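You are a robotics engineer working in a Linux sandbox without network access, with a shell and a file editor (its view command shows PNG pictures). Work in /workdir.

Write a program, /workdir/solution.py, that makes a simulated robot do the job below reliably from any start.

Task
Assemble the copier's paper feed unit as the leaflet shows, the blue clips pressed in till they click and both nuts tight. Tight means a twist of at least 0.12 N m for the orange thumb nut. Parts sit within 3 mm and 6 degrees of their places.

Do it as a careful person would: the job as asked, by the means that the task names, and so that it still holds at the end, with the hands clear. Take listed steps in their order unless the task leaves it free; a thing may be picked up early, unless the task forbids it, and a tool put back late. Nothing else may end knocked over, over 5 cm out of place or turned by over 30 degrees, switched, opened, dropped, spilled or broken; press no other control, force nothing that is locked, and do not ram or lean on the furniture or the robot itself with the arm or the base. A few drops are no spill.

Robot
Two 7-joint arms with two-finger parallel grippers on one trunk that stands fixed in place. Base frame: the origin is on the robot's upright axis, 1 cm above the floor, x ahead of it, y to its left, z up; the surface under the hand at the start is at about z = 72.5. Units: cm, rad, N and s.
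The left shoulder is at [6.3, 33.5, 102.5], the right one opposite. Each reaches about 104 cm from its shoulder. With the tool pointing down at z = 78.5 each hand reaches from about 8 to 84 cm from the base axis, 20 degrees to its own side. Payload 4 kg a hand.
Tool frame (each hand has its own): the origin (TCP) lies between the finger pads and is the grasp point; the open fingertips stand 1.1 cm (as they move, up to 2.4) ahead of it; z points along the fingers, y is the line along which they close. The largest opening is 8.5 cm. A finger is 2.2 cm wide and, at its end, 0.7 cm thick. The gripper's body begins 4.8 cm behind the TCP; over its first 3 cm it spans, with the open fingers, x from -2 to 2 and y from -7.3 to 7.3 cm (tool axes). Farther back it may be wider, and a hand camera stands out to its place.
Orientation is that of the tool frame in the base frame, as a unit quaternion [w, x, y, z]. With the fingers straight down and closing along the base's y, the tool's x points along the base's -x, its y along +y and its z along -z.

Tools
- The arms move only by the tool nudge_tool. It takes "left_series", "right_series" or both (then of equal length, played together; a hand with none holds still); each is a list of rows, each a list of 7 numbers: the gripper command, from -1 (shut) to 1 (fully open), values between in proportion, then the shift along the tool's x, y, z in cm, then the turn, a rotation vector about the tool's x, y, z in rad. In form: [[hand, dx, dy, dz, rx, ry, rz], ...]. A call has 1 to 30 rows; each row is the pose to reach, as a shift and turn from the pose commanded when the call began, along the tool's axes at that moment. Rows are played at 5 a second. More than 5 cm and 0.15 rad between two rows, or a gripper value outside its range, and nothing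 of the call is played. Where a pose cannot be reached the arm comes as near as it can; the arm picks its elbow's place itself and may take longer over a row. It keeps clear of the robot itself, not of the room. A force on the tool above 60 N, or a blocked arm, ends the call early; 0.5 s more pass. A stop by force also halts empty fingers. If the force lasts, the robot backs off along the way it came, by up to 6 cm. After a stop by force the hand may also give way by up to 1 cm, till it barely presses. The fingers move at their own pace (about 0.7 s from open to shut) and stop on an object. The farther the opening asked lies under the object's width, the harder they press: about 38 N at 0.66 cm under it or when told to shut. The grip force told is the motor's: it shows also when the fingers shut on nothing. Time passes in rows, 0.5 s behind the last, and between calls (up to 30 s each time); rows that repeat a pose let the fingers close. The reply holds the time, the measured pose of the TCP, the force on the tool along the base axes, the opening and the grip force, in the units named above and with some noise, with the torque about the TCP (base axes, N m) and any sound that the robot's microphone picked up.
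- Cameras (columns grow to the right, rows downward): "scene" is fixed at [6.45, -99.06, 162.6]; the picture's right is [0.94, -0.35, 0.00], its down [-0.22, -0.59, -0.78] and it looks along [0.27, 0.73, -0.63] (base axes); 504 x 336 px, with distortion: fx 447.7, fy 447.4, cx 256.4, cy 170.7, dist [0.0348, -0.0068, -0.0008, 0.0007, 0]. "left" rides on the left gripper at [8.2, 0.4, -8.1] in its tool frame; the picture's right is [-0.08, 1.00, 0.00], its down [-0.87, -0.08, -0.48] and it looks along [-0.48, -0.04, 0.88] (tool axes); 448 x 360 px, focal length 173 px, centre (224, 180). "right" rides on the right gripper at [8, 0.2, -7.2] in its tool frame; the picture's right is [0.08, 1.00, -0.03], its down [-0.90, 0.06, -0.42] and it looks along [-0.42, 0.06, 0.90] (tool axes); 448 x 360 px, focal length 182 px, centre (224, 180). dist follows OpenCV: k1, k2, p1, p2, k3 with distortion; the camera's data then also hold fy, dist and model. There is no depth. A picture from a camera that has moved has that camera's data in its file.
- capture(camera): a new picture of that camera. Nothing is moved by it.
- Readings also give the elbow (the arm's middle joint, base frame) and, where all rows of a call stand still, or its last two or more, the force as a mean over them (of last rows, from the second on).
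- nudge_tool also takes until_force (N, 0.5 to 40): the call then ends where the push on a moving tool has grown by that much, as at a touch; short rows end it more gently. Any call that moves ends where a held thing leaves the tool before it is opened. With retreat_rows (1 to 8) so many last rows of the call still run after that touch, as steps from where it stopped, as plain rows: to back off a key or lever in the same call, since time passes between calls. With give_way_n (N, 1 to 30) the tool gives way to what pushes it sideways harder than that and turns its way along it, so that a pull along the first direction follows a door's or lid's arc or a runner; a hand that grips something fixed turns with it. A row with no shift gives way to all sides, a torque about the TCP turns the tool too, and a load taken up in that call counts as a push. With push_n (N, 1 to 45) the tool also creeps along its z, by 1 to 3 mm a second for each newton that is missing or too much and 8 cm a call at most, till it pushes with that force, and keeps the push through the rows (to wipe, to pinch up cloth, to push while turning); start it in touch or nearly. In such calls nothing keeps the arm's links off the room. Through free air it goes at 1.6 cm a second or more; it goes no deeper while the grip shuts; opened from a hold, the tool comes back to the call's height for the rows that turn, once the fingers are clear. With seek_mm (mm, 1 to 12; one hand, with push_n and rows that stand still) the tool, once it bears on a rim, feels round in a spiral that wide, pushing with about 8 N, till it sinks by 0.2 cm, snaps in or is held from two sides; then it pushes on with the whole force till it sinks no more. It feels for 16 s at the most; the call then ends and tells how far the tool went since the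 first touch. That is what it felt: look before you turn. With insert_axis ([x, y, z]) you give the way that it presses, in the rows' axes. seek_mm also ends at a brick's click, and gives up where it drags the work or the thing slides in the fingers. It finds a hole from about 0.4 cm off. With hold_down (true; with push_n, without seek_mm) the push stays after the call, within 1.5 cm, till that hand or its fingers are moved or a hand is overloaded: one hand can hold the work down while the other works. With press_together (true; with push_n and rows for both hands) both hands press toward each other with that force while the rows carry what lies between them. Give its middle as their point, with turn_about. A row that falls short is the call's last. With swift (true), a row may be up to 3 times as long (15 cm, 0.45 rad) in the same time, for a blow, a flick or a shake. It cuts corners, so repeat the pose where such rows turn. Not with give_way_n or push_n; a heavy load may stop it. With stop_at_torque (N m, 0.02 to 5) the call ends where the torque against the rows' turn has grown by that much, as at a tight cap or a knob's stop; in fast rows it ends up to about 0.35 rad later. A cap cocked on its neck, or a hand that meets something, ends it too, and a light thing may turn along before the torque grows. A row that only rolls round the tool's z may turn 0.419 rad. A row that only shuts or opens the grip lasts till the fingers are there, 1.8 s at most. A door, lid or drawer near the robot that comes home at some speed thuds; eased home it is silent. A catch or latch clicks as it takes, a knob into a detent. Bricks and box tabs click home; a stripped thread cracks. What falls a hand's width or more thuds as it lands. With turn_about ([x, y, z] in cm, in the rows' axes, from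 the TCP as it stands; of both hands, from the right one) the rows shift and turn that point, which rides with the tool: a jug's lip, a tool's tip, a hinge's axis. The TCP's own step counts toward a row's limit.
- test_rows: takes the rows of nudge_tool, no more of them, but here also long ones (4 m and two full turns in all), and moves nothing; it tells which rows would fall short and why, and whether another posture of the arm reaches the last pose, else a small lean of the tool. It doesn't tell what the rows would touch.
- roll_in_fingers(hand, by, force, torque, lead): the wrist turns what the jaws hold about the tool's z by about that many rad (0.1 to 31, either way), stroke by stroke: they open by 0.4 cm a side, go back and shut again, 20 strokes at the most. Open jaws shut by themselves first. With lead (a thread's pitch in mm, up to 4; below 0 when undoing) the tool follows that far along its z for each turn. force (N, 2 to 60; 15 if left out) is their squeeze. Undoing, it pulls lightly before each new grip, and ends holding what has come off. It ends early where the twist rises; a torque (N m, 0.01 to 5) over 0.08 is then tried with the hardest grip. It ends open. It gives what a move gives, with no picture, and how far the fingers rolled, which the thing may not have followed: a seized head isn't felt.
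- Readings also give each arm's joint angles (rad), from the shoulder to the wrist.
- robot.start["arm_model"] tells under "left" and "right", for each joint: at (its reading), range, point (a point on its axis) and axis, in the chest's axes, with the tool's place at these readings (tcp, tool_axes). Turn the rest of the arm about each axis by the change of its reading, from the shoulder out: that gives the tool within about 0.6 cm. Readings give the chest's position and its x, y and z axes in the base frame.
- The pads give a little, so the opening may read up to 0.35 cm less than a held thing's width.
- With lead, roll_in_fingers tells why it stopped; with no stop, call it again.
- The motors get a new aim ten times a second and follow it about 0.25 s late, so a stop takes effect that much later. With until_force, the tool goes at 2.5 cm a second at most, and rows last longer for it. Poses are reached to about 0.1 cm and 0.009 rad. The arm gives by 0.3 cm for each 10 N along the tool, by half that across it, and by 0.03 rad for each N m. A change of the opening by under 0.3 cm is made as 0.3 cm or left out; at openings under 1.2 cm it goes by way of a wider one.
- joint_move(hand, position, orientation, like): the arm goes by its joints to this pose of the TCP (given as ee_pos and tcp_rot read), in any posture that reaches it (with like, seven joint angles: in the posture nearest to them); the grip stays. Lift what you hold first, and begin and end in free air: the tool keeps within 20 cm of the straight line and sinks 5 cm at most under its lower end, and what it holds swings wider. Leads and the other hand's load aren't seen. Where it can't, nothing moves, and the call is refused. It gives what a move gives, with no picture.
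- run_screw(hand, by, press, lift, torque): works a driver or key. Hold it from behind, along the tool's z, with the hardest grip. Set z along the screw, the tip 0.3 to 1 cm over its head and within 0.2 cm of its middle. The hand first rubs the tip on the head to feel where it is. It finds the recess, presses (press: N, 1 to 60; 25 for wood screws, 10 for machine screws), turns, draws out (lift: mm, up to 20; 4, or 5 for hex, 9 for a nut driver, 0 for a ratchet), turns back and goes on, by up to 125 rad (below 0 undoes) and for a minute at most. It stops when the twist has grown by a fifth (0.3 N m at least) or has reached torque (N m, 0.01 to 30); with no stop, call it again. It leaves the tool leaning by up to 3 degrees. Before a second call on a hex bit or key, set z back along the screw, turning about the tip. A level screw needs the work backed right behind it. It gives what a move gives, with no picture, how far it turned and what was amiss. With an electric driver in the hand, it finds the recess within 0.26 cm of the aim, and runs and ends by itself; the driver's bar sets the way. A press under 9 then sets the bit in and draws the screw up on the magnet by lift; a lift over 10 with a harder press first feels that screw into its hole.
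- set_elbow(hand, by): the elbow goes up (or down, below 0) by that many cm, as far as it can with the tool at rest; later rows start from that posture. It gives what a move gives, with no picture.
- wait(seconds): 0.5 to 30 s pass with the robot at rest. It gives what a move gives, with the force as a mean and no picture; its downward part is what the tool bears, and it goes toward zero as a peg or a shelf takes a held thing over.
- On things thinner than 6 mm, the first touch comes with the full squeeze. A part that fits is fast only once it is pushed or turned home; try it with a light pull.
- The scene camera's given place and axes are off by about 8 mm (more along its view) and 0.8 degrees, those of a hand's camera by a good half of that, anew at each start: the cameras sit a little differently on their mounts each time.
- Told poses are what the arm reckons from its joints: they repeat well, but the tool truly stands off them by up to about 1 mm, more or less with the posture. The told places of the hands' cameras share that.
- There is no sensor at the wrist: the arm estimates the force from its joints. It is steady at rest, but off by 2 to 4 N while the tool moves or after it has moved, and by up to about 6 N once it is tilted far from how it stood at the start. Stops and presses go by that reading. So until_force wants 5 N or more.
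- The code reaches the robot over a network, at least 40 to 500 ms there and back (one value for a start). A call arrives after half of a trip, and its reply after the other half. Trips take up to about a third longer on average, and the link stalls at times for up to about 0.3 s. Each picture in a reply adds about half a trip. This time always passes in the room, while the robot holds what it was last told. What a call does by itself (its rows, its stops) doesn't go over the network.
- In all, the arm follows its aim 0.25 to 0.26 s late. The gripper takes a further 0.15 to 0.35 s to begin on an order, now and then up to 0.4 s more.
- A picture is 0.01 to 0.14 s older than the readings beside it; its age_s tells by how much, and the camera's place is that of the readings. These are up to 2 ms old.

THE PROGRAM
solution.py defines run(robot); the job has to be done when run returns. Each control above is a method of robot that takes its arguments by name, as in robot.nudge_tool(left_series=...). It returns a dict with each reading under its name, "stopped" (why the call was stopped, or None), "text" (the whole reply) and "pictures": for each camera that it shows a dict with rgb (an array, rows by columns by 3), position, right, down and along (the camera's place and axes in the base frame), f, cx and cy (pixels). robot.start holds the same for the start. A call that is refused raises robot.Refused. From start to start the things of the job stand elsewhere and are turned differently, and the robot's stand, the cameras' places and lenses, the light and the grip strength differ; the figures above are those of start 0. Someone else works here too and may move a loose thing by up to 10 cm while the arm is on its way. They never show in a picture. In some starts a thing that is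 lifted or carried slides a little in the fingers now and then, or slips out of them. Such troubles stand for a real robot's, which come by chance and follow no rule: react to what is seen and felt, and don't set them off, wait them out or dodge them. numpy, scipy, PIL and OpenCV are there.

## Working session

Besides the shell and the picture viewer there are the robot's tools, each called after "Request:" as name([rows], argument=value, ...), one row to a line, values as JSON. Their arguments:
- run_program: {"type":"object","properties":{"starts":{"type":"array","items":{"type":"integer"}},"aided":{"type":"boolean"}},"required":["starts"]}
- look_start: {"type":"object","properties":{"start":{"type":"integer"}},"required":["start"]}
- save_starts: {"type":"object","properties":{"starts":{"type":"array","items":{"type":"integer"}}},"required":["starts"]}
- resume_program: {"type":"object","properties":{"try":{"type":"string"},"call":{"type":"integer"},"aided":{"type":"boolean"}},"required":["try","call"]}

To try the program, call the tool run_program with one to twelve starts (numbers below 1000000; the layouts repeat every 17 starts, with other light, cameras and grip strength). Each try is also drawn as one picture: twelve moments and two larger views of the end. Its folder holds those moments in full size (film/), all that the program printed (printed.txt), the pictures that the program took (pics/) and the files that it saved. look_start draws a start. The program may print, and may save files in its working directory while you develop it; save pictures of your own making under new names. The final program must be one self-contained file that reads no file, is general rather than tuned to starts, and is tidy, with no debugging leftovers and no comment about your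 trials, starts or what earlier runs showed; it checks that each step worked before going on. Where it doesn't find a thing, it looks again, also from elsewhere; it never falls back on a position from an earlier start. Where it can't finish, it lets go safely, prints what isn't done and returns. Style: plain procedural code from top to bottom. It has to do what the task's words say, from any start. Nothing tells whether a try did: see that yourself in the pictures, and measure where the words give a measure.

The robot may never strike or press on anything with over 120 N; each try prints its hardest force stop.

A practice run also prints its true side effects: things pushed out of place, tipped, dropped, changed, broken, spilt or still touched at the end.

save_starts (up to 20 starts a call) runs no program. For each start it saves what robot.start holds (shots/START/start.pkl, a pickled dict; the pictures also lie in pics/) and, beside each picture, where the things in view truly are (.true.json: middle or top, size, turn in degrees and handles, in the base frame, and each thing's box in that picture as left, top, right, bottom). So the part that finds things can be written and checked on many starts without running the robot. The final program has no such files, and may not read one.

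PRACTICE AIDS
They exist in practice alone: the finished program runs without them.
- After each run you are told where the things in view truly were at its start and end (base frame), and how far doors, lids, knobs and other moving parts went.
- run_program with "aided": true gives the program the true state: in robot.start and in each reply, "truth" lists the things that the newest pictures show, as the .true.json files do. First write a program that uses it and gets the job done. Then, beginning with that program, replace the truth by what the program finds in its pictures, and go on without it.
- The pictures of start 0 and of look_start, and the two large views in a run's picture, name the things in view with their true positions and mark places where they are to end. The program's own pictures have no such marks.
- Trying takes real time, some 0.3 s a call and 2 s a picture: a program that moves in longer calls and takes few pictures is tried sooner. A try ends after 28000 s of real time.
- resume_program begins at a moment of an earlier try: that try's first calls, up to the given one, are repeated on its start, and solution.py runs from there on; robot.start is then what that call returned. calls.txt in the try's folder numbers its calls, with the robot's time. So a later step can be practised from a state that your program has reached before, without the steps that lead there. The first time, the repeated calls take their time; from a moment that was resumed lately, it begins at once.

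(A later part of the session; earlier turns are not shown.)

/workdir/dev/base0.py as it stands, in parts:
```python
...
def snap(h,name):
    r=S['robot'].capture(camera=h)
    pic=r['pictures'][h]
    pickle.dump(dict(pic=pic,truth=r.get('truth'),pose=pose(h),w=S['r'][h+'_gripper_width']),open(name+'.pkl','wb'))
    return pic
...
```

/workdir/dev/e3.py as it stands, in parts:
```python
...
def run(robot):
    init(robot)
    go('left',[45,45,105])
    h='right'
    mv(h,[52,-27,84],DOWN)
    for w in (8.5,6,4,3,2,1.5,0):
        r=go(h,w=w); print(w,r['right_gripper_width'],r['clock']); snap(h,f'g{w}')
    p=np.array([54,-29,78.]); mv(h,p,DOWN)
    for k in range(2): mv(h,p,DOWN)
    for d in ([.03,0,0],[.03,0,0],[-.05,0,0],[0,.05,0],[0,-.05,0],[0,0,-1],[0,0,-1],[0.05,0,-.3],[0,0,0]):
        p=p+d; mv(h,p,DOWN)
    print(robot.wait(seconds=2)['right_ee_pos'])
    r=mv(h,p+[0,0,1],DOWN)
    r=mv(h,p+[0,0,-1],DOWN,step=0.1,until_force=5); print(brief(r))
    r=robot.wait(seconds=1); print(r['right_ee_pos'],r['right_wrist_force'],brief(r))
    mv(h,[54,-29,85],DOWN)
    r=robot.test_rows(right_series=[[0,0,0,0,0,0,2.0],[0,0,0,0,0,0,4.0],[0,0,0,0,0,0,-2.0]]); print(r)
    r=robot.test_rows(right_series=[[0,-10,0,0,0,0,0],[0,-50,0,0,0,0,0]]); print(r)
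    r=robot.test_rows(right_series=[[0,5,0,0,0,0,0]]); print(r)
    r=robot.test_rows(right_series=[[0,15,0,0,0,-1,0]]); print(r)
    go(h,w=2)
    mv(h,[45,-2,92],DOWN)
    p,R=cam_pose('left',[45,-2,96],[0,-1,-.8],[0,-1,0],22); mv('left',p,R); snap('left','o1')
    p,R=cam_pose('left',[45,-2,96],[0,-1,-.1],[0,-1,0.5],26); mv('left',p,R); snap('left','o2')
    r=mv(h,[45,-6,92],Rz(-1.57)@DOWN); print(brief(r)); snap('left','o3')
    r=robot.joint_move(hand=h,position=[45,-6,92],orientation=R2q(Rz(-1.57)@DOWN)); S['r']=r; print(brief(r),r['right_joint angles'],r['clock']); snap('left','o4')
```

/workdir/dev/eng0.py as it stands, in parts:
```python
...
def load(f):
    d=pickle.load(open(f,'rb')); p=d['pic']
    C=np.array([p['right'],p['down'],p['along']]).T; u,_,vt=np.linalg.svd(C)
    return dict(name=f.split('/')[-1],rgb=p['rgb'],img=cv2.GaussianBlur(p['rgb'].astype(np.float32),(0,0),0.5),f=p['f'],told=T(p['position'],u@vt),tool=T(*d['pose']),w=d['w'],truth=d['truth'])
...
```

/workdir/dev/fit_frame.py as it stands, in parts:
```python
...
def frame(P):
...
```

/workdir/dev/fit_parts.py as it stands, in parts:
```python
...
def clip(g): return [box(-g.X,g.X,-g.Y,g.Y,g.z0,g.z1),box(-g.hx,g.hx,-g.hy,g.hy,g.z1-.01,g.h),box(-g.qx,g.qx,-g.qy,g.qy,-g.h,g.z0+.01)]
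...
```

View /workdir/tmp/a.png

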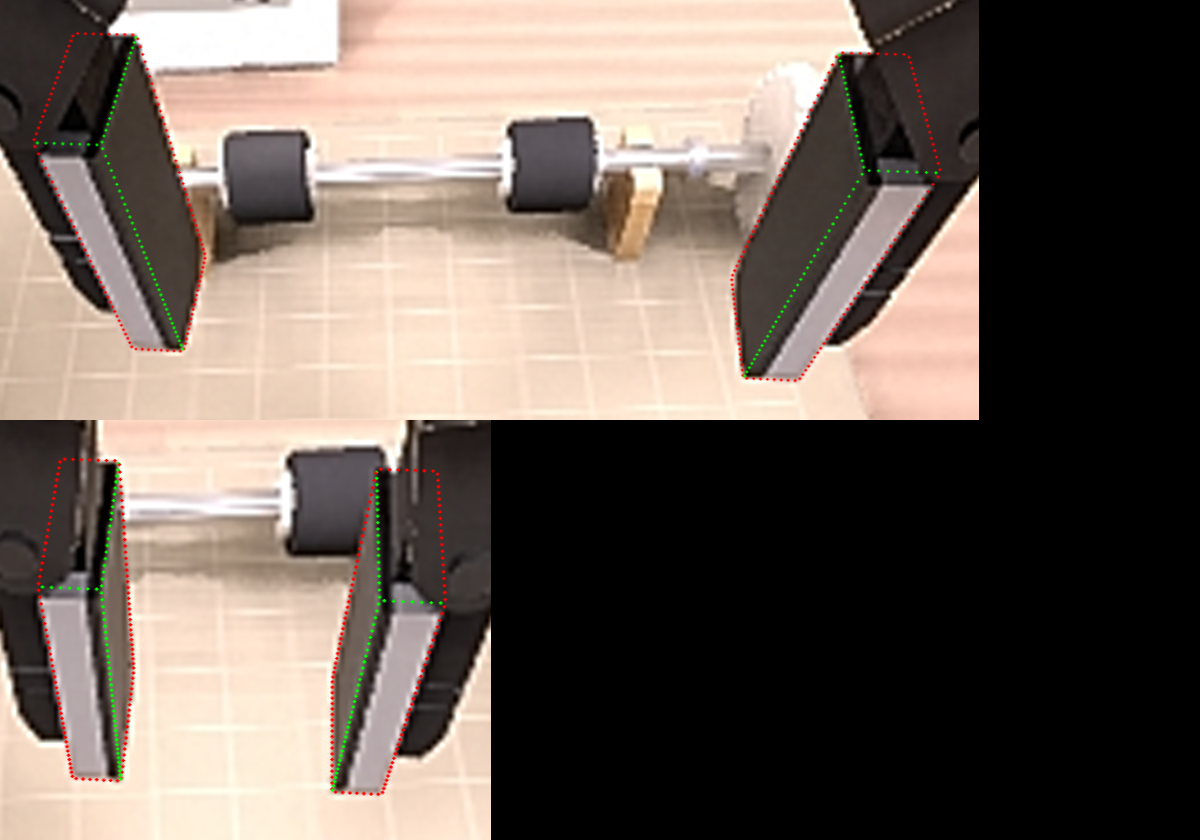

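View /workdir/tmp/b.png

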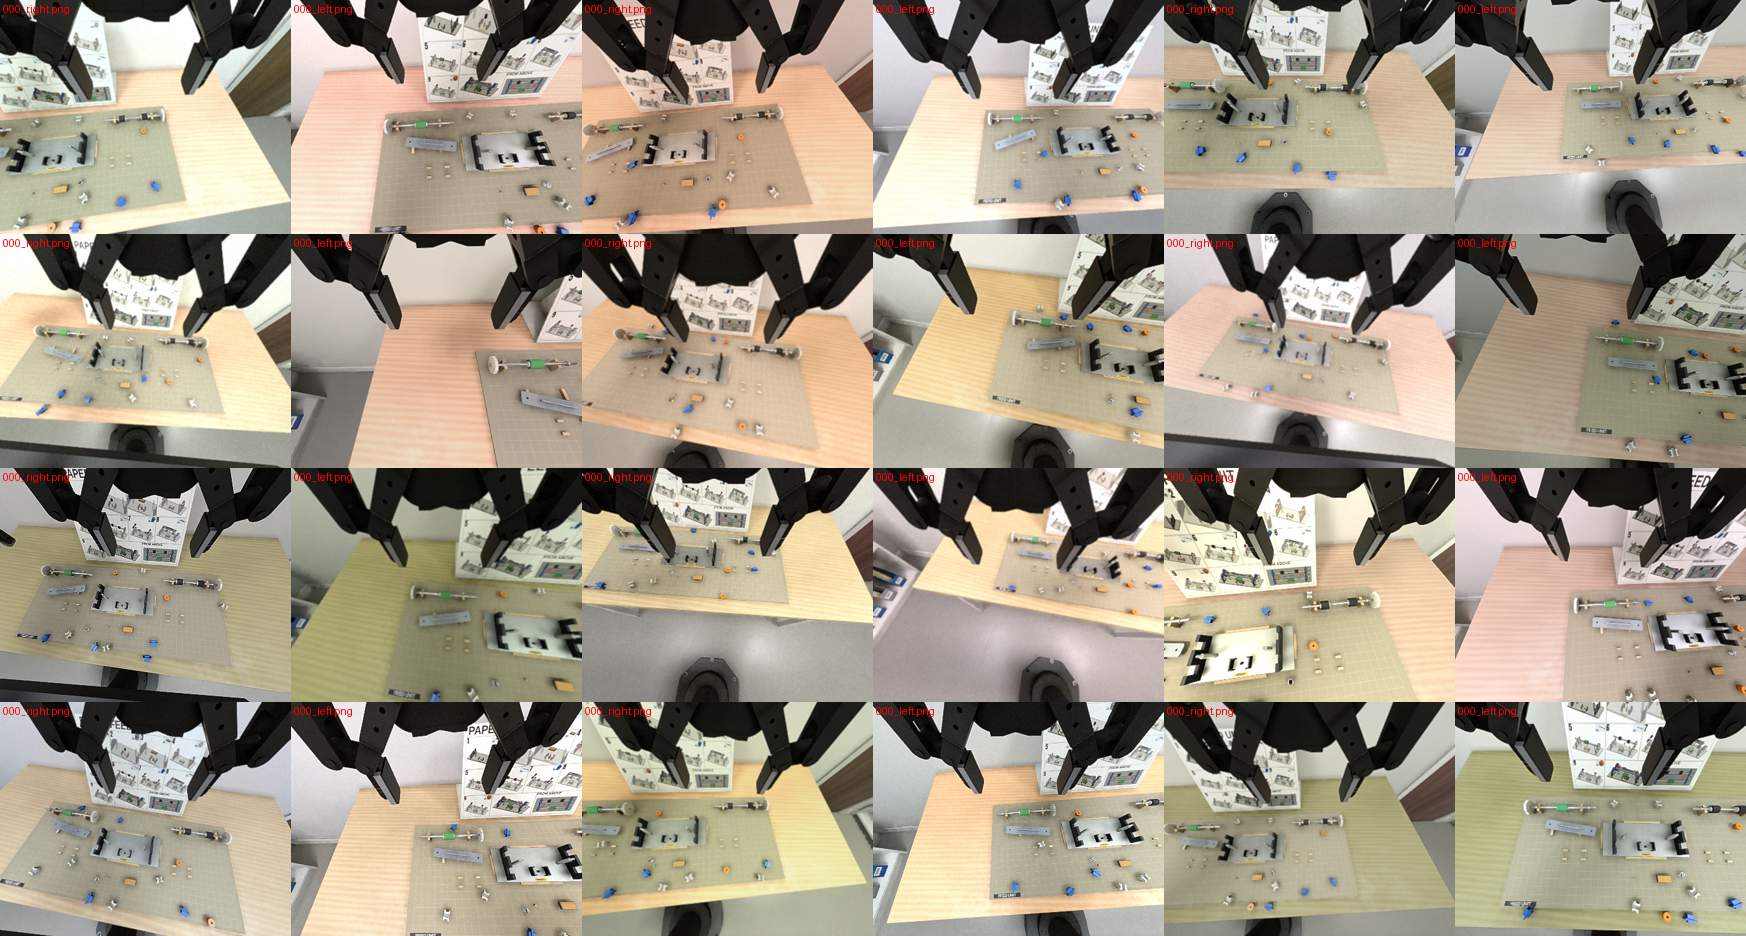

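```bash
mkdir -p /workdir/src && cd /workdir/src && cat > s1_geom.py <<'E'
"""Assembles the copier's paper feed unit. Units: cm, rad, N. Poses are 4 x 4 matrices.

The frame's own axes: x to the robot's right, y away from the robot, z up from the board.
"""
from itertools import product
from types import SimpleNamespace as Record

import cv2
import numpy as np
from numpy.linalg import inv, norm
from scipy.spatial.transform import Rotation

HANDS = ("right", "left")
X, Y, Z = np.eye(3)
DOWN = np.diag([-1.0, 1.0, -1.0, 1.0])
job = Record()


# ---------------------------------------------------------------- poses

def unit(v):
    return v / np.maximum(norm(v, axis=-1, keepdims=True), 1e-12)


def shift(v):
    pose = np.eye(4)
    pose[:3, 3] = v
    return pose


def turn(v):
    pose = np.eye(4)
    pose[:3, :3] = cv2.Rodrigues(np.array(v, float))[0]
    return pose


def nudged(x):
    return shift(x[:3]) @ turn(x[3:6])


def at(pose):
    return pose[:3, 3].copy()


def attitude(pose):
    return shift(-at(pose)) @ pose


def turned(pose, v):
    """The pose turned about base axes through its own origin."""
    return shift(at(pose)) @ turn(v) @ attitude(pose)


def turn_of(pose):
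    return Rotation.from_matrix(pose[:3, :3]).as_rotvec()


def swing(a, b):
    """The shortest turn that takes direction a to direction b."""
    return unit(np.cross(a, b)) * np.arctan2(norm(np.cross(a, b)), a @ b)


def apply(pose, points):
    return np.asarray(points, float) @ pose[:3, :3].T + pose[:3, 3]


def grid(*axes):
    return np.stack(np.meshgrid(*axes, indexing="ij"), -1).reshape(-1, len(axes)).astype(float)


def span(half, step):
    return np.arange(-round(half / step), round(half / step) + 1) * step


# ---------------------------------------------------------------- shapes

def prism(colour, corners, low, high, axis=2):
    """A convex solid: its planes, and its edges as (start, end, one face's normal, the other's)."""
    corners = np.asarray(corners, float)
    low, high = sorted((low, high))

    def lift(flat, height):
        return np.roll(np.c_[flat, np.full(len(flat), height)], axis + 1, 1)

    along = np.roll(corners, -1, 0) - corners
    side = lift(unit(along[:, ::-1] * [1, -1]), 0.0)
    side *= np.sign(side[0] @ lift(corners - corners.mean(0), 0.0)[0])
    up, foot, top = lift(0 * corners, 1.0), lift(corners, low), lift(corners, high)
    edges = [(foot, np.roll(foot, -1, 0), side, -up), (top, np.roll(top, -1, 0), side, up),
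             (foot, top, side, np.roll(side, 1, 0))]
    return Record(colour=colour, normals=np.r_[side, up[:1], -up[:1]], offsets=np.r_[(side * foot).sum(1), high, -low],
                  edges=np.vstack([np.stack(e, 1) for e in edges]))


def box(colour, x0, x1, y0, y1, z0, z1):
    return prism(colour, [(x0, y0), (x1, y0), (x1, y1), (x0, y1)], z0, z1)


def slab(colour, x, y, z0, z1):
    return box(colour, -x, x, -y, y, z0, z1)


def rod(colour, radius, low, high, axis=2, centre=(0, 0), sides=24):
    angle = np.arange(sides) * 2 * np.pi / sides
    return prism(colour, centre + radius * np.c_[np.cos(angle), np.sin(angle)], low, high, axis)


def outside(shape, points):
    """How far each point lies outside the shape; below zero inside."""
    return np.maximum.reduceat(points @ shape.normals.T - shape.offsets, shape.first, axis=1).min(1)


def blocked(shape, points, eye, margin=-0.003):
    """Whether the shape cuts the line of sight from each point to the eye."""
    height = points @ shape.normals.T - shape.offsets - margin
    rate = (eye - points) @ shape.normals.T + 1e-12
    cut = -height / rate
    enter = np.maximum.reduceat(np.where(rate < 0, cut, 0), shape.first, axis=1)
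    leave = np.minimum.reduceat(np.where(rate > 0, cut, 1), shape.first, axis=1)
    return (enter < leave).any(1)


def make_shape(solids, gap, scale=1.0):
    """Joins solids and sets points along the edges of the whole."""
    shape = Record(normals=np.vstack([s.normals for s in solids]),
                   offsets=scale * np.concatenate([s.offsets for s in solids]),
                   first=np.cumsum([0] + [len(s.offsets) for s in solids[:-1]]))
    start, end, one, other = np.vstack([s.edges for s in solids]).transpose(1, 0, 2)
    length = norm(end - start, axis=1)
    count = np.maximum(1, np.round(length / gap)).astype(int)
    edge = np.repeat(np.arange(len(count)), count)
    share = np.concatenate([(np.arange(c) + 0.5) / c for c in count])[:, None]
    points = scale * (start[edge] * (1 - share) + end[edge] * share)
    filled = sum(outside(shape, points + 0.004 * (a * one[edge] + b * other[edge])) < 0
                 for a, b in ((1, 1), (1, -1), (-1, 1)))
    real = filled % 2 == 0
    edge = edge[real]
    shape.points, shape.hollow, shape.one, shape.other = points[real], filled[real] == 2, one[edge], other[edge]
    shape.steps = scale * ((end - start) / count[:, None])[edge]
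    shape.smooth = (shape.one * shape.other).sum(1) > 0.8
    shape.colours = np.repeat([s.colour for s in solids], [len(s.edges) for s in solids])[edge]
    shape.corners = scale * np.unique(start, axis=0)
    shape.low, shape.high = shape.corners.min(0), shape.corners.max(0)
    shape.by_colour = {}
    for colour in {s.colour for s in solids}:
        same = [s for s in solids if s.colour == colour]
        shape.by_colour[colour] = shape if len(same) == len(solids) else make_shape(same, 10, scale)
    return shape


SIDES = (-1, 1)
WALL_X, WALL_TOP, SLOT_Y, SLOT_FLOOR, STUD_X, POST_TOP, STUD_TOP = 9.5, 4.8, 2.4, 2.4, 6.8, 5.45, 6.7


def frame_solids():
    solids = [slab("steel", 12.8, 5.2, 0, 0.6), rod("black", 0.34, 0.6, 1.4, centre=(0, -SLOT_Y), sides=12)]
    for a in SIDES:
        wall = a * (WALL_X - 0.4), a * (WALL_X + 0.4)
        solids += [box("black", *wall, -4.8, 4.8, 0.6, SLOT_FLOOR),
                   box("black", *wall, -1.54, 1.54, SLOT_FLOOR, WALL_TOP),
                   box("black", a * 2.05, a * 2.4, -SLOT_Y - 1.3, -SLOT_Y + 1.3, 0.6, 2.3),
                   rod("steel", 0.52, 0.6, POST_TOP, centre=(a * STUD_X, 0), sides=6),
                   rod("steel", 0.25, POST_TOP, STUD_TOP, centre=(a * STUD_X, 0), sides=12)]
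        for b in SIDES:
            solids += [box("black", *wall, b * 3.26, b * 4.8, SLOT_FLOOR, WALL_TOP),
                       box("black", a * 1.51, a * 2.05, b * 0.95 - SLOT_Y, b * 1.3 - SLOT_Y, 0.6, 2.3)]
    return solids


def shaft_solids(colour, radius, rollers):
    solids = [rod("steel", 0.4, -10.75, 11.7, 0, sides=16), rod("white", 2.35, 10.75, 11.35, 0, sides=32)]
    solids += [rod("steel", 0.65, a * 8.3, a * 8.65, 0, sides=16) for a in SIDES]
    for low, high in rollers:
        solids += [rod(colour, radius, low, high, 0), rod("white", 0.8, low - 0.1, high + 0.1, 0, sides=16)]
    return solids


def part_solids():
    bearing = [slab("white", 0.46, 0.8, -0.9, 0.1)]
    for a in SIDES:
        bearing += [box("white", -0.46, 0.46, a * 0.445, a * 0.8, 0.1, 0.9),
                    box("white", a * 0.46, a * 0.755, -1.1, 1.1, -0.9, 0.1)]
        bearing += [box("white", a * 0.46, a * 0.755, b * 0.445, b * 1.1, 0.1, 0.9) for b in SIDES]
    return {
        "spring": [rod("steel", 0.65, -0.6, 0.59), rod("hole", 0.45, 0, 0.6, sides=16)],
        "pad": [slab("black", 2.0, 0.9, -0.3, 0.2), slab("cork", 1.8, 0.8, 0.2, 0.3)],
        "bearing": bearing,
        "green shaft": shaft_solids("green", 1.3, [(-1.6, 1.6)]),
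        "black shaft": shaft_solids("black", 1.3, [(-5.33, -3.08), (3.08, 5.33)]),
        "clip": [slab("blue", 0.68, 1.5, -0.42, -0.06), slab("blue", 0.57, 0.88, -0.06, 0.96),
                 slab("blue", 0.36, 0.78, -0.96, -0.42)],
        "guide": [slab("grey", 8.2, 1.5, -0.6, -0.2), slab("grey", 4.0, 0.2, -0.2, 0.6)]
                 + [rod("hole", 0.3, -0.3, -0.19, centre=(a * STUD_X, 0), sides=16) for a in SIDES],
        "nut": [rod("orange", 0.99, -0.25, 0.74, sides=32), rod("orange", 0.65, -0.74, -0.25),
                rod("hole", 0.28, -0.75, 0.75, sides=12)],
    }


def fingertip(opening):
    """How far the fingertips stand ahead of the TCP."""
    return np.sqrt(5.75 ** 2 - (opening / 2 - 0.57) ** 2) - 3.3


def finger_solids(opening):
    tip, inner = fingertip(opening), opening / 2
    return [box("black", -1.07, 0.9, a * inner, a * (inner + 0.75), tip - 3.75, tip - 0.05) for a in SIDES]


def hand_solids(opening):
    tip, inner = fingertip(opening), opening / 2
    solids = [rod("black", 4.0, -14, -6.3, sides=12)]
    for a in SIDES:
        def side(corners, half):
            return prism("black", np.array(corners) * [a, 1], -half, half, 0)
        solids += [box("black", -1.1, 1.1, a * inner, a * (inner + 0.8), tip - 3.75, tip),
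                   box("black", -0.8, 0.8, a * (inner + 0.8), a * (inner + 1.45), tip - 3.75, tip - 1.2),
                   side([(inner + 0.1, tip - 3.75), (inner + 1.4, tip - 3.2), (inner + 3.2, tip - 4.7),
                         (7.0, -5.8 - 0.65 * inner), (3.0, -9.0), (inner + 0.1, tip - 5.0)], 1.35),
                   side([(inner + 0.15, tip - 3.85), (inner + 1.35, tip - 3.85), (2.0, -7.8), (0.6, -7.8)], 1.95)]
    return solids


E
cat > s2_see.py <<'E'
# ---------------------------------------------------------------- pictures

def make_view(hand, picture):
    """A picture with the tool's pose and the maps that shapes are matched against."""
    arm = job.arms[hand]
    tool = told_pose(picture) @ inv(arm.told_mount)
    opening = round(max(job.reply[hand + "_gripper_width"], 0.0), 2)
    image = cv2.GaussianBlur(np.asarray(picture["rgb"], np.float32), (0, 0), 0.5) * arm.balance
    return Record(arm=arm, tool=tool, opening=opening, image=image, f=picture["f"], maps={},
                  centre=np.array([picture["cx"], picture["cy"]]) - 0.5, hand=make_shape(hand_solids(opening), 10))


def told_pose(picture):
    u, _, vt = np.linalg.svd(np.array([picture["right"], picture["down"], picture["along"]]).T)
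    pose = shift(picture["position"])
    pose[:3, :3] = u @ vt
    return pose


def snap(hand):
    return make_view(hand, job.robot.capture(camera=hand)["pictures"][hand])


def camera(view):
    return view.tool @ view.arm.mount


def pixels(view, seen):
    """Where points given in the camera's axes show in the picture."""
    return seen[..., :2] / np.maximum(seen[..., 2:], 0.5) * view.f + view.centre


def in_sight(view, seen, margin=0.1):
    """Which of these points lie in the picture and are not behind the gripper."""
    good = (seen[:, 2] > 2) & (np.abs(pixels(view, seen) - view.centre) < view.centre - 3).all(1)
    good[good] = ~blocked(view.hand, apply(view.arm.mount, seen[good]), at(view.arm.mount), margin)
    return good


def sample(image, uv, mode=cv2.INTER_LINEAR):
    return cv2.remap(image, uv.astype(np.float32), None, mode, borderMode=cv2.BORDER_REPLICATE)


def ramp(value, low, high):
    return np.clip((value - low) / (high - low), 0, 1)


def likeness(view, colour):
    """How much each pixel looks like a colour, from 0 to 1; None for colours that tell nothing."""
    if colour not in view.maps:
        r, g, b = view.image.transpose(2, 0, 1) + 10
        level = np.median(g[:180:4, ::4])
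        if colour == "black":
            like = ramp(np.maximum(r, b) / level, 0.75, 0.3)
        elif colour == "hole":
            like = ramp(g / level, 1.0, 0.3)
        elif colour == "blue":
            like = ramp((b - r) / (b + r), 0.08, 0.3)
        elif colour == "green":
            like = ramp((g - np.maximum(r, b)) / g, 0.04, 0.2)
        elif colour == "orange":
            like = ramp((r - g) / (r + g), 0.08, 0.22) * ramp((r - b) / (r + b), 0.15, 0.35)
        else:
            like = None
        view.maps[colour] = like
    return view.maps[colour]


def outline(shape, view, placed, screens=()):
    """The edge points of a shape, placed in the camera's axes, that the picture shows."""
    eye = at(inv(placed))
    sight = unit(eye - shape.points)
    one, other = (sight * shape.one).sum(1), (sight * shape.other).sum(1)
    i = np.flatnonzero(np.where(shape.smooth, one * other < 0, (one > 0) | (other > 0) | shape.hollow))
    i = i[in_sight(view, apply(placed, shape.points[i]))]
    i = i[~blocked(shape, shape.points[i], eye)]
    for screen in screens:
        to_screen = inv(screen.pose) @ camera(view)
        i = i[~blocked(screen.shape, apply(to_screen @ placed, shape.points[i]), at(to_screen), 0.1)]
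    points, out = shape.points[i], unit(shape.one[i] + shape.other[i])
    uv = pixels(view, apply(placed, points))
    along = pixels(view, apply(placed, points + shape.steps[i])) - uv
    normal = unit(along[:, ::-1] * [1, -1])
    normal[((pixels(view, apply(placed, points + 0.01 * out)) - uv) * normal).sum(1) < 0] *= -1
    rim = one[i] * other[i] < 0
    for colour, same in shape.by_colour.items():
        k = rim & (shape.colours[i] == colour)
        rim[k] = ~blocked(same, eye + 5 * (points[k] + 0.05 * out[k] - eye), eye)
    return Record(points=points, uv=uv, normal=normal, length=norm(along, axis=1), rim=rim, colours=shape.colours[i])


def select(edge, keep):
    return Record(**{name: value[keep] for name, value in vars(edge).items()})


def find_edges(view, edge, reach):
    """For each edge point: how far along its normal the picture has an edge, and how clear that is."""
    steps = span(reach + 1, 0.5)
    lines = edge.uv[:, None] + steps[:, None] * edge.normal[:, None]
    aside = 0.8 * edge.normal[:, None, ::-1] * [1, -1]
    profile = sum(sample(view.image, lines + k * aside, cv2.INTER_CUBIC) for k in (-1, 0, 1)) / 3
    slope = norm(profile[:, 2:] - profile[:, :-2], axis=2) / np.sqrt(3)
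    merit = slope[:, 1:-1] * ((slope[:, 1:-1] >= slope[:, 2:]) & (slope[:, 1:-1] > slope[:, :-2]))
    for colour in set(edge.colours[edge.rim]):
        if likeness(view, colour) is not None:
            k = edge.rim & (edge.colours == colour)
            inner, outer = (sample(likeness(view, colour), lines[k, 2:-2] + d * edge.normal[k, None]) for d in (-1.3, 1.3))
            merit[k] *= ramp(inner - outer, 0, 0.2)
    best = (np.sqrt(merit) * np.exp(-0.5 * (steps[2:-2] / reach) ** 2)).argmax(1)
    rows = np.arange(len(best))
    a, b, c = (slope[rows, best + k] for k in range(3))
    peak = np.clip(0.25 * (a - c) / np.minimum(a - 2 * b + c, -1e-6), -0.25, 0.25)
    glare = 0.09 * np.sign((profile[rows, best + 3] - profile[rows, best + 1]).sum(1))
    return steps[best + 2] + peak + glare, ramp(merit[rows, best], 2, 20)


def adjust(sights, place, spread, reaches, x=None):
    """Finds the numbers x that lay outlines on the pictures' edges.

    sights: (view, function that gives the outline of a placed shape); place(x): the placing for each sight;
    spread: how far each number is expected to lie from zero. Also gives the share of edge points that agree.
    """
    x = np.zeros(len(spread)) if x is None else x
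    prior = np.asarray(spread, float) ** -2
    agree = np.zeros(len(sights))
    for reach in reaches:
        placed = np.array(place(x))
        change = np.array([(np.array(place(x + 1e-5 * e)) - placed)[:, :3] / 1e-5 for e in np.eye(len(x))])
        rows = []
        for k, (view, trace) in enumerate(sights):
            edge = trace(view, placed[k])
            if len(edge.uv):
                miss, clear = find_edges(view, edge, reach)
                seen = apply(placed[k], edge.points)
                pull = np.c_[edge.normal, -(edge.normal * seen[:, :2]).sum(1) / seen[:, 2]] * view.f / seen[:, 2:]
                lever = pull[:, :, None] * np.c_[edge.points, np.ones(len(seen))][:, None]
                rows.append((lever.reshape(-1, 12) @ change[:, k].reshape(-1, 12).T, miss,
                             clear * np.minimum(edge.length, 2), np.full(len(miss), k)))
        if not rows:
            break
        slope, miss, weight, owner = (np.concatenate(column) for column in zip(*rows))
        step = np.zeros(len(x))
        for width in max(0.3, reach / 5) * np.array([4, 2, 1.5, 1, 1, 1]):
            w = 2 * weight / (1 + ((miss - slope @ step) / width) ** 2)
            step = np.linalg.solve(slope.T @ (slope * w[:, None]) + np.diag(prior), slope.T @ (w * miss) - prior * x)
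        x = x + step
        fits = (np.abs(miss - slope @ step) < 0.7) & (weight > 0.1)
        agree = np.bincount(owner, fits, len(sights)) / np.maximum(np.bincount(owner, None, len(sights)), 20)
    return x, agree


# ---------------------------------------------------------------- the cameras and the frame

def finger_outline(view, placed):
    bare = Record(**{**vars(view), "hand": make_shape(hand_solids(view.opening)[:1], 10)})
    edge = outline(make_shape(finger_solids(view.opening), 0.1), bare, placed)
    free = (edge.points[:, 2] > fingertip(view.opening) - 0.6) | (np.abs(edge.points[:, 1]) < view.opening / 2 + 0.01)
    return select(edge, edge.rim & free)


def frame_outline(view, placed, screens=()):
    edge = outline(job.frame.shape, view, placed, screens)
    return select(edge, edge.rim & (edge.colours == "black"))


def mount_from_fingers(view):
    """Corrects the camera's place on the hand by where the fingers show in its picture."""
    arm = view.arm
    edge = finger_outline(view, inv(arm.mount))
    offsets = grid(span(0.9, 0.1), span(0.9, 0.1), span(3.6, 0.15))
    uv = pixels(view, apply(inv(arm.mount), edge.points) - offsets[:, None])
    shade = np.log(cv2.GaussianBlur(view.image.mean(2), (0, 0), 1.0) + 30)
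    score = np.minimum(sample(shade, uv + 2 * edge.normal) - sample(shade, uv - 2 * edge.normal), 0.5).mean(1)
    rough = arm.mount @ shift(offsets[score.argmax()])
    x, agree = adjust([(view, finger_outline)], lambda x: [inv(rough @ shift(x))], [0.3] * 3, [3, 2, 1.5])
    if agree[0] > 0.6:
        arm.mount = rough @ shift(x)
    return agree[0]


def spot_frame(view, height):
    """Finds the frame in a picture from afar, by its black walls and brackets; None if it isn't there."""
    dark = np.r_[grid([-9.2, 9.2], span(4, 1), [1.5]), grid([-9.2, 9.2], [-3.9, -0.8, 0.8, 3.9], [3.7]),
                 grid([-2.1, 2.1], [-3.2, -2.6, -2.0, -1.4], [1.4])]
    light = np.r_[grid(span(4, 2), [1.5, 3.5], [0.6]), grid([-9.2, 9.2], [-7.5, 8.5], [0]),
                  grid([-14.5, 14.5, -4.6, 4.6], [-3.5, -1.5], [0.6])]
    shade = cv2.GaussianBlur(likeness(view, "black"), (0, 0), 1.2)
    spots = grid(np.arange(25, 90, 0.6), span(36, 0.6), [height])
    spots = spots[in_sight(view, apply(inv(camera(view)), spots), 1.0)]
    guesses = []
    for yaw in -np.pi / 2 + span(0.56, 0.07):
        a, b = (sample(shade, pixels(view, apply(inv(camera(view)), apply(turn(Z * yaw), p) + spots[:, None]))).mean(1)
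                for p in (dark, light))
        guesses.append(((a - b).max(), yaw, (a - b).argmax()))
    found = []
    for _, yaw, spot in sorted(guesses)[-3:]:
        def pose(x):
            return shift(spots[spot] + x[:3]) @ turn(Z * (yaw + x[3]))
        x, agree = adjust([(view, frame_outline)], lambda x: [inv(camera(view)) @ pose(x)], [1, 1, 2, 0.1],
                          [6, 5, 4, 3, 2, 1.5])
        found.append((agree[0], pose(x)))
    return max(found, key=lambda f: f[0])


E
cd /workdir && cat > dev/lib.py <<'E'
import os; os.environ['OPENBLAS_NUM_THREADS']='1'
import glob,pickle,json,time,sys
for _f in sorted(glob.glob('/workdir/src/s*.py')): exec(compile(open(_f).read(),_f,'exec'))
np.set_printoptions(suppress=True,linewidth=170,precision=3)
def sheet(ims,cols,out,W=None,H=None):
    W=W or max(i.shape[1] for i in ims); H=H or max(i.shape[0] for i in ims)
    o=np.zeros((H*((len(ims)+cols-1)//cols),W*cols,3),np.uint8)
    for k,i in enumerate(ims):
        s=min(W/i.shape[1],H/i.shape[0]); i=cv2.resize(i,(max(1,int(i.shape[1]*s)),max(1,int(i.shape[0]*s))),interpolation=cv2.INTER_AREA if s<1 else cv2.INTER_CUBIC)
        o[k//cols*H:k//cols*H+i.shape[0],k%cols*W:k%cols*W+i.shape[1]]=i
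    cv2.imwrite(out,o[...,::-1])
def draw(v,items,s=4,crop=8,text=None,bare=False):
    im=cv2.resize(np.clip(v.image,0,255).astype(np.uint8),None,fx=s,fy=s,interpolation=cv2.INTER_CUBIC); allp=[]
    if bare: v=Record(**{**vars(v),'hand':make_shape([box('black',90,91,90,91,90,91)],10)})
    for shape,pose in items:
        e=outline(shape,v,inv(camera(v))@pose); allp.append(pixels(v,apply(inv(camera(v))@pose,shape.corners)))
        for p,k in zip(e.uv,e.rim): cv2.circle(im,tuple(np.round(((p+.5)*s-.5)*16).astype(int)),16,(255,0,0) if k else (0,255,0),-1,cv2.LINE_AA,4)
    if crop and allp:
        p=np.vstack(allp); lo=np.clip(p.min(0)-crop,0,[440,350]); hi=np.maximum(p.max(0)+crop,lo+8); im=im[int(lo[1]*s):int(hi[1]*s),int(lo[0]*s):int(hi[0]*s)]
    im=im[::-1,::-1].copy()
    if text: cv2.putText(im,text,(2,int(im.shape[1]/14)),0,im.shape[1]/450,(255,0,255),max(1,int(im.shape[1]/250)),cv2.LINE_AA)
    return im
def q2T(p,q):
    M=shift(p); M[:3,:3]=Rotation.from_quat(np.roll(q,-1)).as_matrix(); return M
E
cat > dev/t_start.py <<'E'
from lib import *
job.frame=Record(shape=make_shape(frame_solids(),0.25,0.96))
for s in sorted(map(int,os.listdir('../shots'))):
    st=pickle.load(open(f'../shots/{s}/start.pkl','rb')); job.reply=st; job.arms={}; o=[]
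    tr=[t for t in json.load(open(f'../shots/{s}/pics/000_scene.true.json'))['things'] if 'frame' in t['name']]
    for h in HANDS:
        M=inv(q2T(st[h+'_ee_pos'],st[h+'_tcp_rot']))@told_pose(st['pictures'][h])
        a=job.arms[h]=Record(told_mount=M,mount=M,balance=np.ones(3,np.float32))
        v=make_view(h,st['pictures'][h]); t=time.time(); ag=mount_from_fingers(v)
        o.append('%s %s %.2f'%(at(M).round(1),at(inv(M)@a.mount).round(2),ag))
        if h=='right':
            ag,F=spot_frame(v,74); o.append('F %.2f %s'%(ag,(at(F)[:2]-tr[0]['centre'][:2]).round(1) if tr else ''))
    print(s,*o)
E
cd dev && time python3 t_start.py
```

```text
0 [ 8.1  0.2 -7.2] [ 0.01  0.19 -2.1 ] 0.89 F 1.00 [ 0.1 -0.2] [ 8.2  0.3 -8.2] [-0.01 -0.07 -0.09] 0.91
1 [ 8.2  0.3 -7.9] [0.03 0.12 0.36] 0.89 F 0.89  [ 8.4  0.2 -7.9] [ 0.26 -0.03 -0.41] 0.95
2 [ 8.5 -0.2 -8.3] [-0.5   0.2  -0.35] 0.81 F 0.95 [-0.3 -0.2] [ 8.   0.4 -8. ] [ 0.11 -0.16 -0.79] 0.91
3 [ 8.3  0.3 -7.8] [-0.08 -0.04  0.8 ] 0.90 F 0.96 [-0.2 -0. ] [ 7.7  0.1 -7.7] [-0.27 -0.03  0.73] 0.90
4 [ 7.8  0.3 -7.8] [-0.01  0.18  0.42] 0.65 F 0.99 [0.6 0.3] [ 8.5  0.1 -8.3] [-0.02 -0.01  0.37] 0.92
5 [ 8.4  0.3 -7.7] [-0.07  0.23 -0.57] 0.91 F 0.93 [-0.1 -0.2] [ 8.4  0.5 -7.8] [-0.18  0.25  0.8 ] 0.85
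6 [ 7.7 -0.1 -8.1] [-0.5   0.4   0.24] 0.84 F 0.82 [-0.4 -0.5] [ 7.5  0.  -7.6] [-0.01  0.13  0.55] 0.87
7 [ 8.4  0.5 -8. ] [ 0.24 -0.   -1.  ] 0.95 F 0.87 [0.8 0.1] [ 8.5 -0.4 -8.2] [-0.64  0.44  0.18] 0.94
8 [ 8.1 -0.4 -7.5] [ 0.11  0.35 -0.05] 0.88 F 0.99 [-0.  0.] [ 7.5 -0.3 -7.8] [ 0.06 -0.25  1.12] 0.87
9 [ 8.3  0.3 -8.2] [-0.11  0.26 -0.73] 0.93 F 0.99 [ 0.1 -0. ] [ 7.8  0.3 -8.1] [-0.35  0.09 -0.17] 0.92
10 [ 7.7 -0.4 -8. ] [-0.39  0.4   0.12] 0.71 F 0.80 [ 0.4 -0.2] [ 8.1 -0.2 -7.9] [-0.28  0.43  0.94] 0.94
11 [ 8.  -0.5 -8.2] [-0.05  0.43 -0.41] 0.82 F 0.74 [-0.1  0.3] [ 7.4 -0.2 -7.6] [-0.2  -0.04 -0.45] 0.85
12 [ 8.5  0.5 -7.8] [-0.33  0.25 -0.18] 0.88 F 1.00 [-0.1 -0. ] [ 7.7  0.2 -8.1] [-0.26 -0.17  0.09] 0.83
13 [ 7.7 -0.3 -8. ] [ 0.08 -0.31 -0.06] 0.86 F 0.99 [1.4 0.4] [ 7.7 -0.6 -8.3] [ 0.12  0.43 -0.33] 0.84
14 [ 8.  -0.2 -8. ] [-0.14  0.35  0.71] 0.91 F 0.87 [-0.2 -0.1] [ 7.9 -0.2 -8.2] [-0.01 -0.07 -0.85] 0.89
15 [ 8.5  0.1 -8.1] [0.42 0.14 0.31] 0.74 F 0.97 [-0.1 -0.3] [ 8.   0.3 -8. ] [ 0.37  0.43 -0.23] 0.90
16 [ 8.   0.3 -8.1] [-0.11 -0.23  0.03] 0.98 F 0.96 [-0.2  0. ] [ 8.4  0.1 -8.2] [ 0.43 -0.05 -0.3 ] 0.91
17 [ 8.5 -0.2 -7.9] [-0.11  0.19 -1.25] 0.83 F 0.94 [-0.  -0.2] [ 7.7 -0.6 -7.9] [-0.03 -0.33 -0.88] 0.80
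18 [ 8.  -0.4 -8. ] [-0.17  0.29 -0.94] 0.81 F 0.92 [0.2 0.2] [ 7.7 -0.3 -8. ] [-0.47 -0.1   0.33] 0.74
19 [ 8.3 -0.3 -8.2] [0.23 0.41 0.33] 0.76 F 0.95 [-0.2 -0.1] [ 8.5 -0.5 -8.3] [ 0.2   0.22 -0.45] 0.91
22 [ 8.6  0.3 -7.9] [-0.56  0.15  0.59] 0.74 F 0.99 [0.  0.1] [ 7.9 -0.4 -8.2] [ 0.11 -0.25 -0.32] 0.91
25 [ 7.6 -0.5 -7.9] [0.18 0.13 0.61] 0.91 F 0.99 [-0.2  0.3] [ 7.9 -0.1 -7.7] [ 0.74 -0.17 -0.35] 0.86
34 [ 7.9  0.2 -7.8] [ 0.2   0.1  -0.38] 0.78 F 0.99 [-0.3 -0.2] [ 8.5 -0.6 -7.9] [ 0.06 -0.09  0.93] 0.76
39 [ 8.4 -0.  -8. ] [-0.08  0.25  0.15] 0.84 F 0.99 [0.2 0. ] [ 7.9 -0.2 -8.2] [-0.14 -0.23  0.73] 0.75
42 [ 8.3  0.2 -8.1] [-0.29 -0.27  0.3 ] 0.69 F 0.98 [ 0.1 -0.1] [ 7.7  0.1 -7.9] [ 0.14 -0.4   0.83] 0.86
1000 [ 8.3  0.4 -7.6] [0.2  0.59 0.18] 0.82 F 0.99 [-0.2 -0.1] [ 7.8  0.3 -8.1] [-0.17  0.18  0.44] 0.84
1001 [ 7.9  0.2 -8.1] [-0.4   0.37 -0.01] 0.86 F 0.98 [-0.3 -0.4] [ 7.9 -0.2 -7.9] [ 0.   -0.    0.59] 0.90
1002 [ 8.5 -0.1 -7.8] [ 0.16  0.36 -0.89] 0.83 F 0.87 [-0.1 -0.2] [ 8.4 -0.5 -7.9] [ 0.25 -0.34 -0.93] 0.89
1003 [ 7.8  0.2 -7.8] [-0.32  0.25 -0.17] 0.84 F 0.99 [-0.2 -0.4] [ 8.5  0.4 -7.8] [ 0.08 -0.35  1.13] 0.73
50004 [ 8.2  0.5 -8. ] [ 0.67  0.28 -0.24] 0.90 F 0.88 [0.5 0.1] [ 7.9 -0.7 -7.8] [-0.51  0.13  0.31] 0.88
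50005 [ 8.   0.  -7.7] [-0.24  0.38 -0.42] 0.94 F 0.99 [-0.2  0.2] [ 7.6 -0.6 -7.8] [-0.09  0.12 -0.02] 0.77
50006 [ 8.1  0.2 -7.5] [-0.17  0.17 -0.12] 0.71 F 0.99 [0.4 0.1] [ 7.7  0.2 -8.3] [ 0.08 -0.61  1.  ] 0.75
50007 [ 8.2  0.1 -7.6] [-0.29  0.32 -0.15] 0.86 F 0.98 [-0.  -0.1] [ 7.9 -0.6 -8.1] [-0.23  0.06  0.62] 0.74
999008 [ 8.  -0.1 -7.5] [ 0.1  -0.22 -0.23] 0.76 F 0.99 [-0.6 -0.3] [ 8.5  0.1 -8.1] [ 0.6  -0.53  1.24] 0.76
999009 [ 8.  -0.5 -7.8] [-0.29  0.5   0.57] 0.92 F 0.99 [0.3 0.4] [ 8.  -0.6 -8. ] [-0.13  0.12 -0.12] 0.95
999010 [ 7.7  0.5 -7.6] [0.23 0.29 0.58] 0.84 F 0.97 [-0.1  0. ] [ 8.1 -0.3 -8.1] [-0.02 -0.23 -0.21] 0.86
999011 [ 7.9  0.4 -7.9] [-0.15 -0.25  0.3 ] 0.74 F 0.91 [-0.2 -0.2] [ 8.1 -0.1 -7.8] [0.2  0.26 0.52] 0.89
real	0m33.026s
user	0m30.232s
sys	0m3.592s
```

```bash
cd /workdir/dev && cat > t_hand.py <<'E'
from lib import *
st=pickle.load(open('../shots/0/start.pkl','rb')); job.reply=st; job.arms={}
for h in HANDS:
    M=inv(q2T(st[h+'_ee_pos'],st[h+'_tcp_rot']))@told_pose(st['pictures'][h])
    a=job.arms[h]=Record(told_mount=M,mount=M,balance=np.ones(3,np.float32)); mount_from_fingers(make_view(h,st['pictures'][h]))
ims=[]
for n,P in (('o1',shift([45.01,-2.04,92.03])@DOWN),('o2',shift([45.01,-2.04,92.03])@DOWN),('o3',shift([45,-6.03,91.98])@turn(Z*-1.57)@DOWN)):
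    v=make_view('left',pickle.load(open(f'../runs/006_start0/{n}.pkl','rb'))['pic']); v.image=255*(v.image/255)**.6
    ims.append(draw(v,[(make_shape(hand_solids(2.0)+[box('b',-6,-3.5,-2,2,-14,-9)],.4),P),(make_shape([slab('b',1.4,1.4,-2.8,0)],.3),P@job.arms['right'].told_mount)],5,10))
sheet(ims,3,'../tmp/a.png',600,700)
E
python3 t_hand.py
```

```text
(no output)
```

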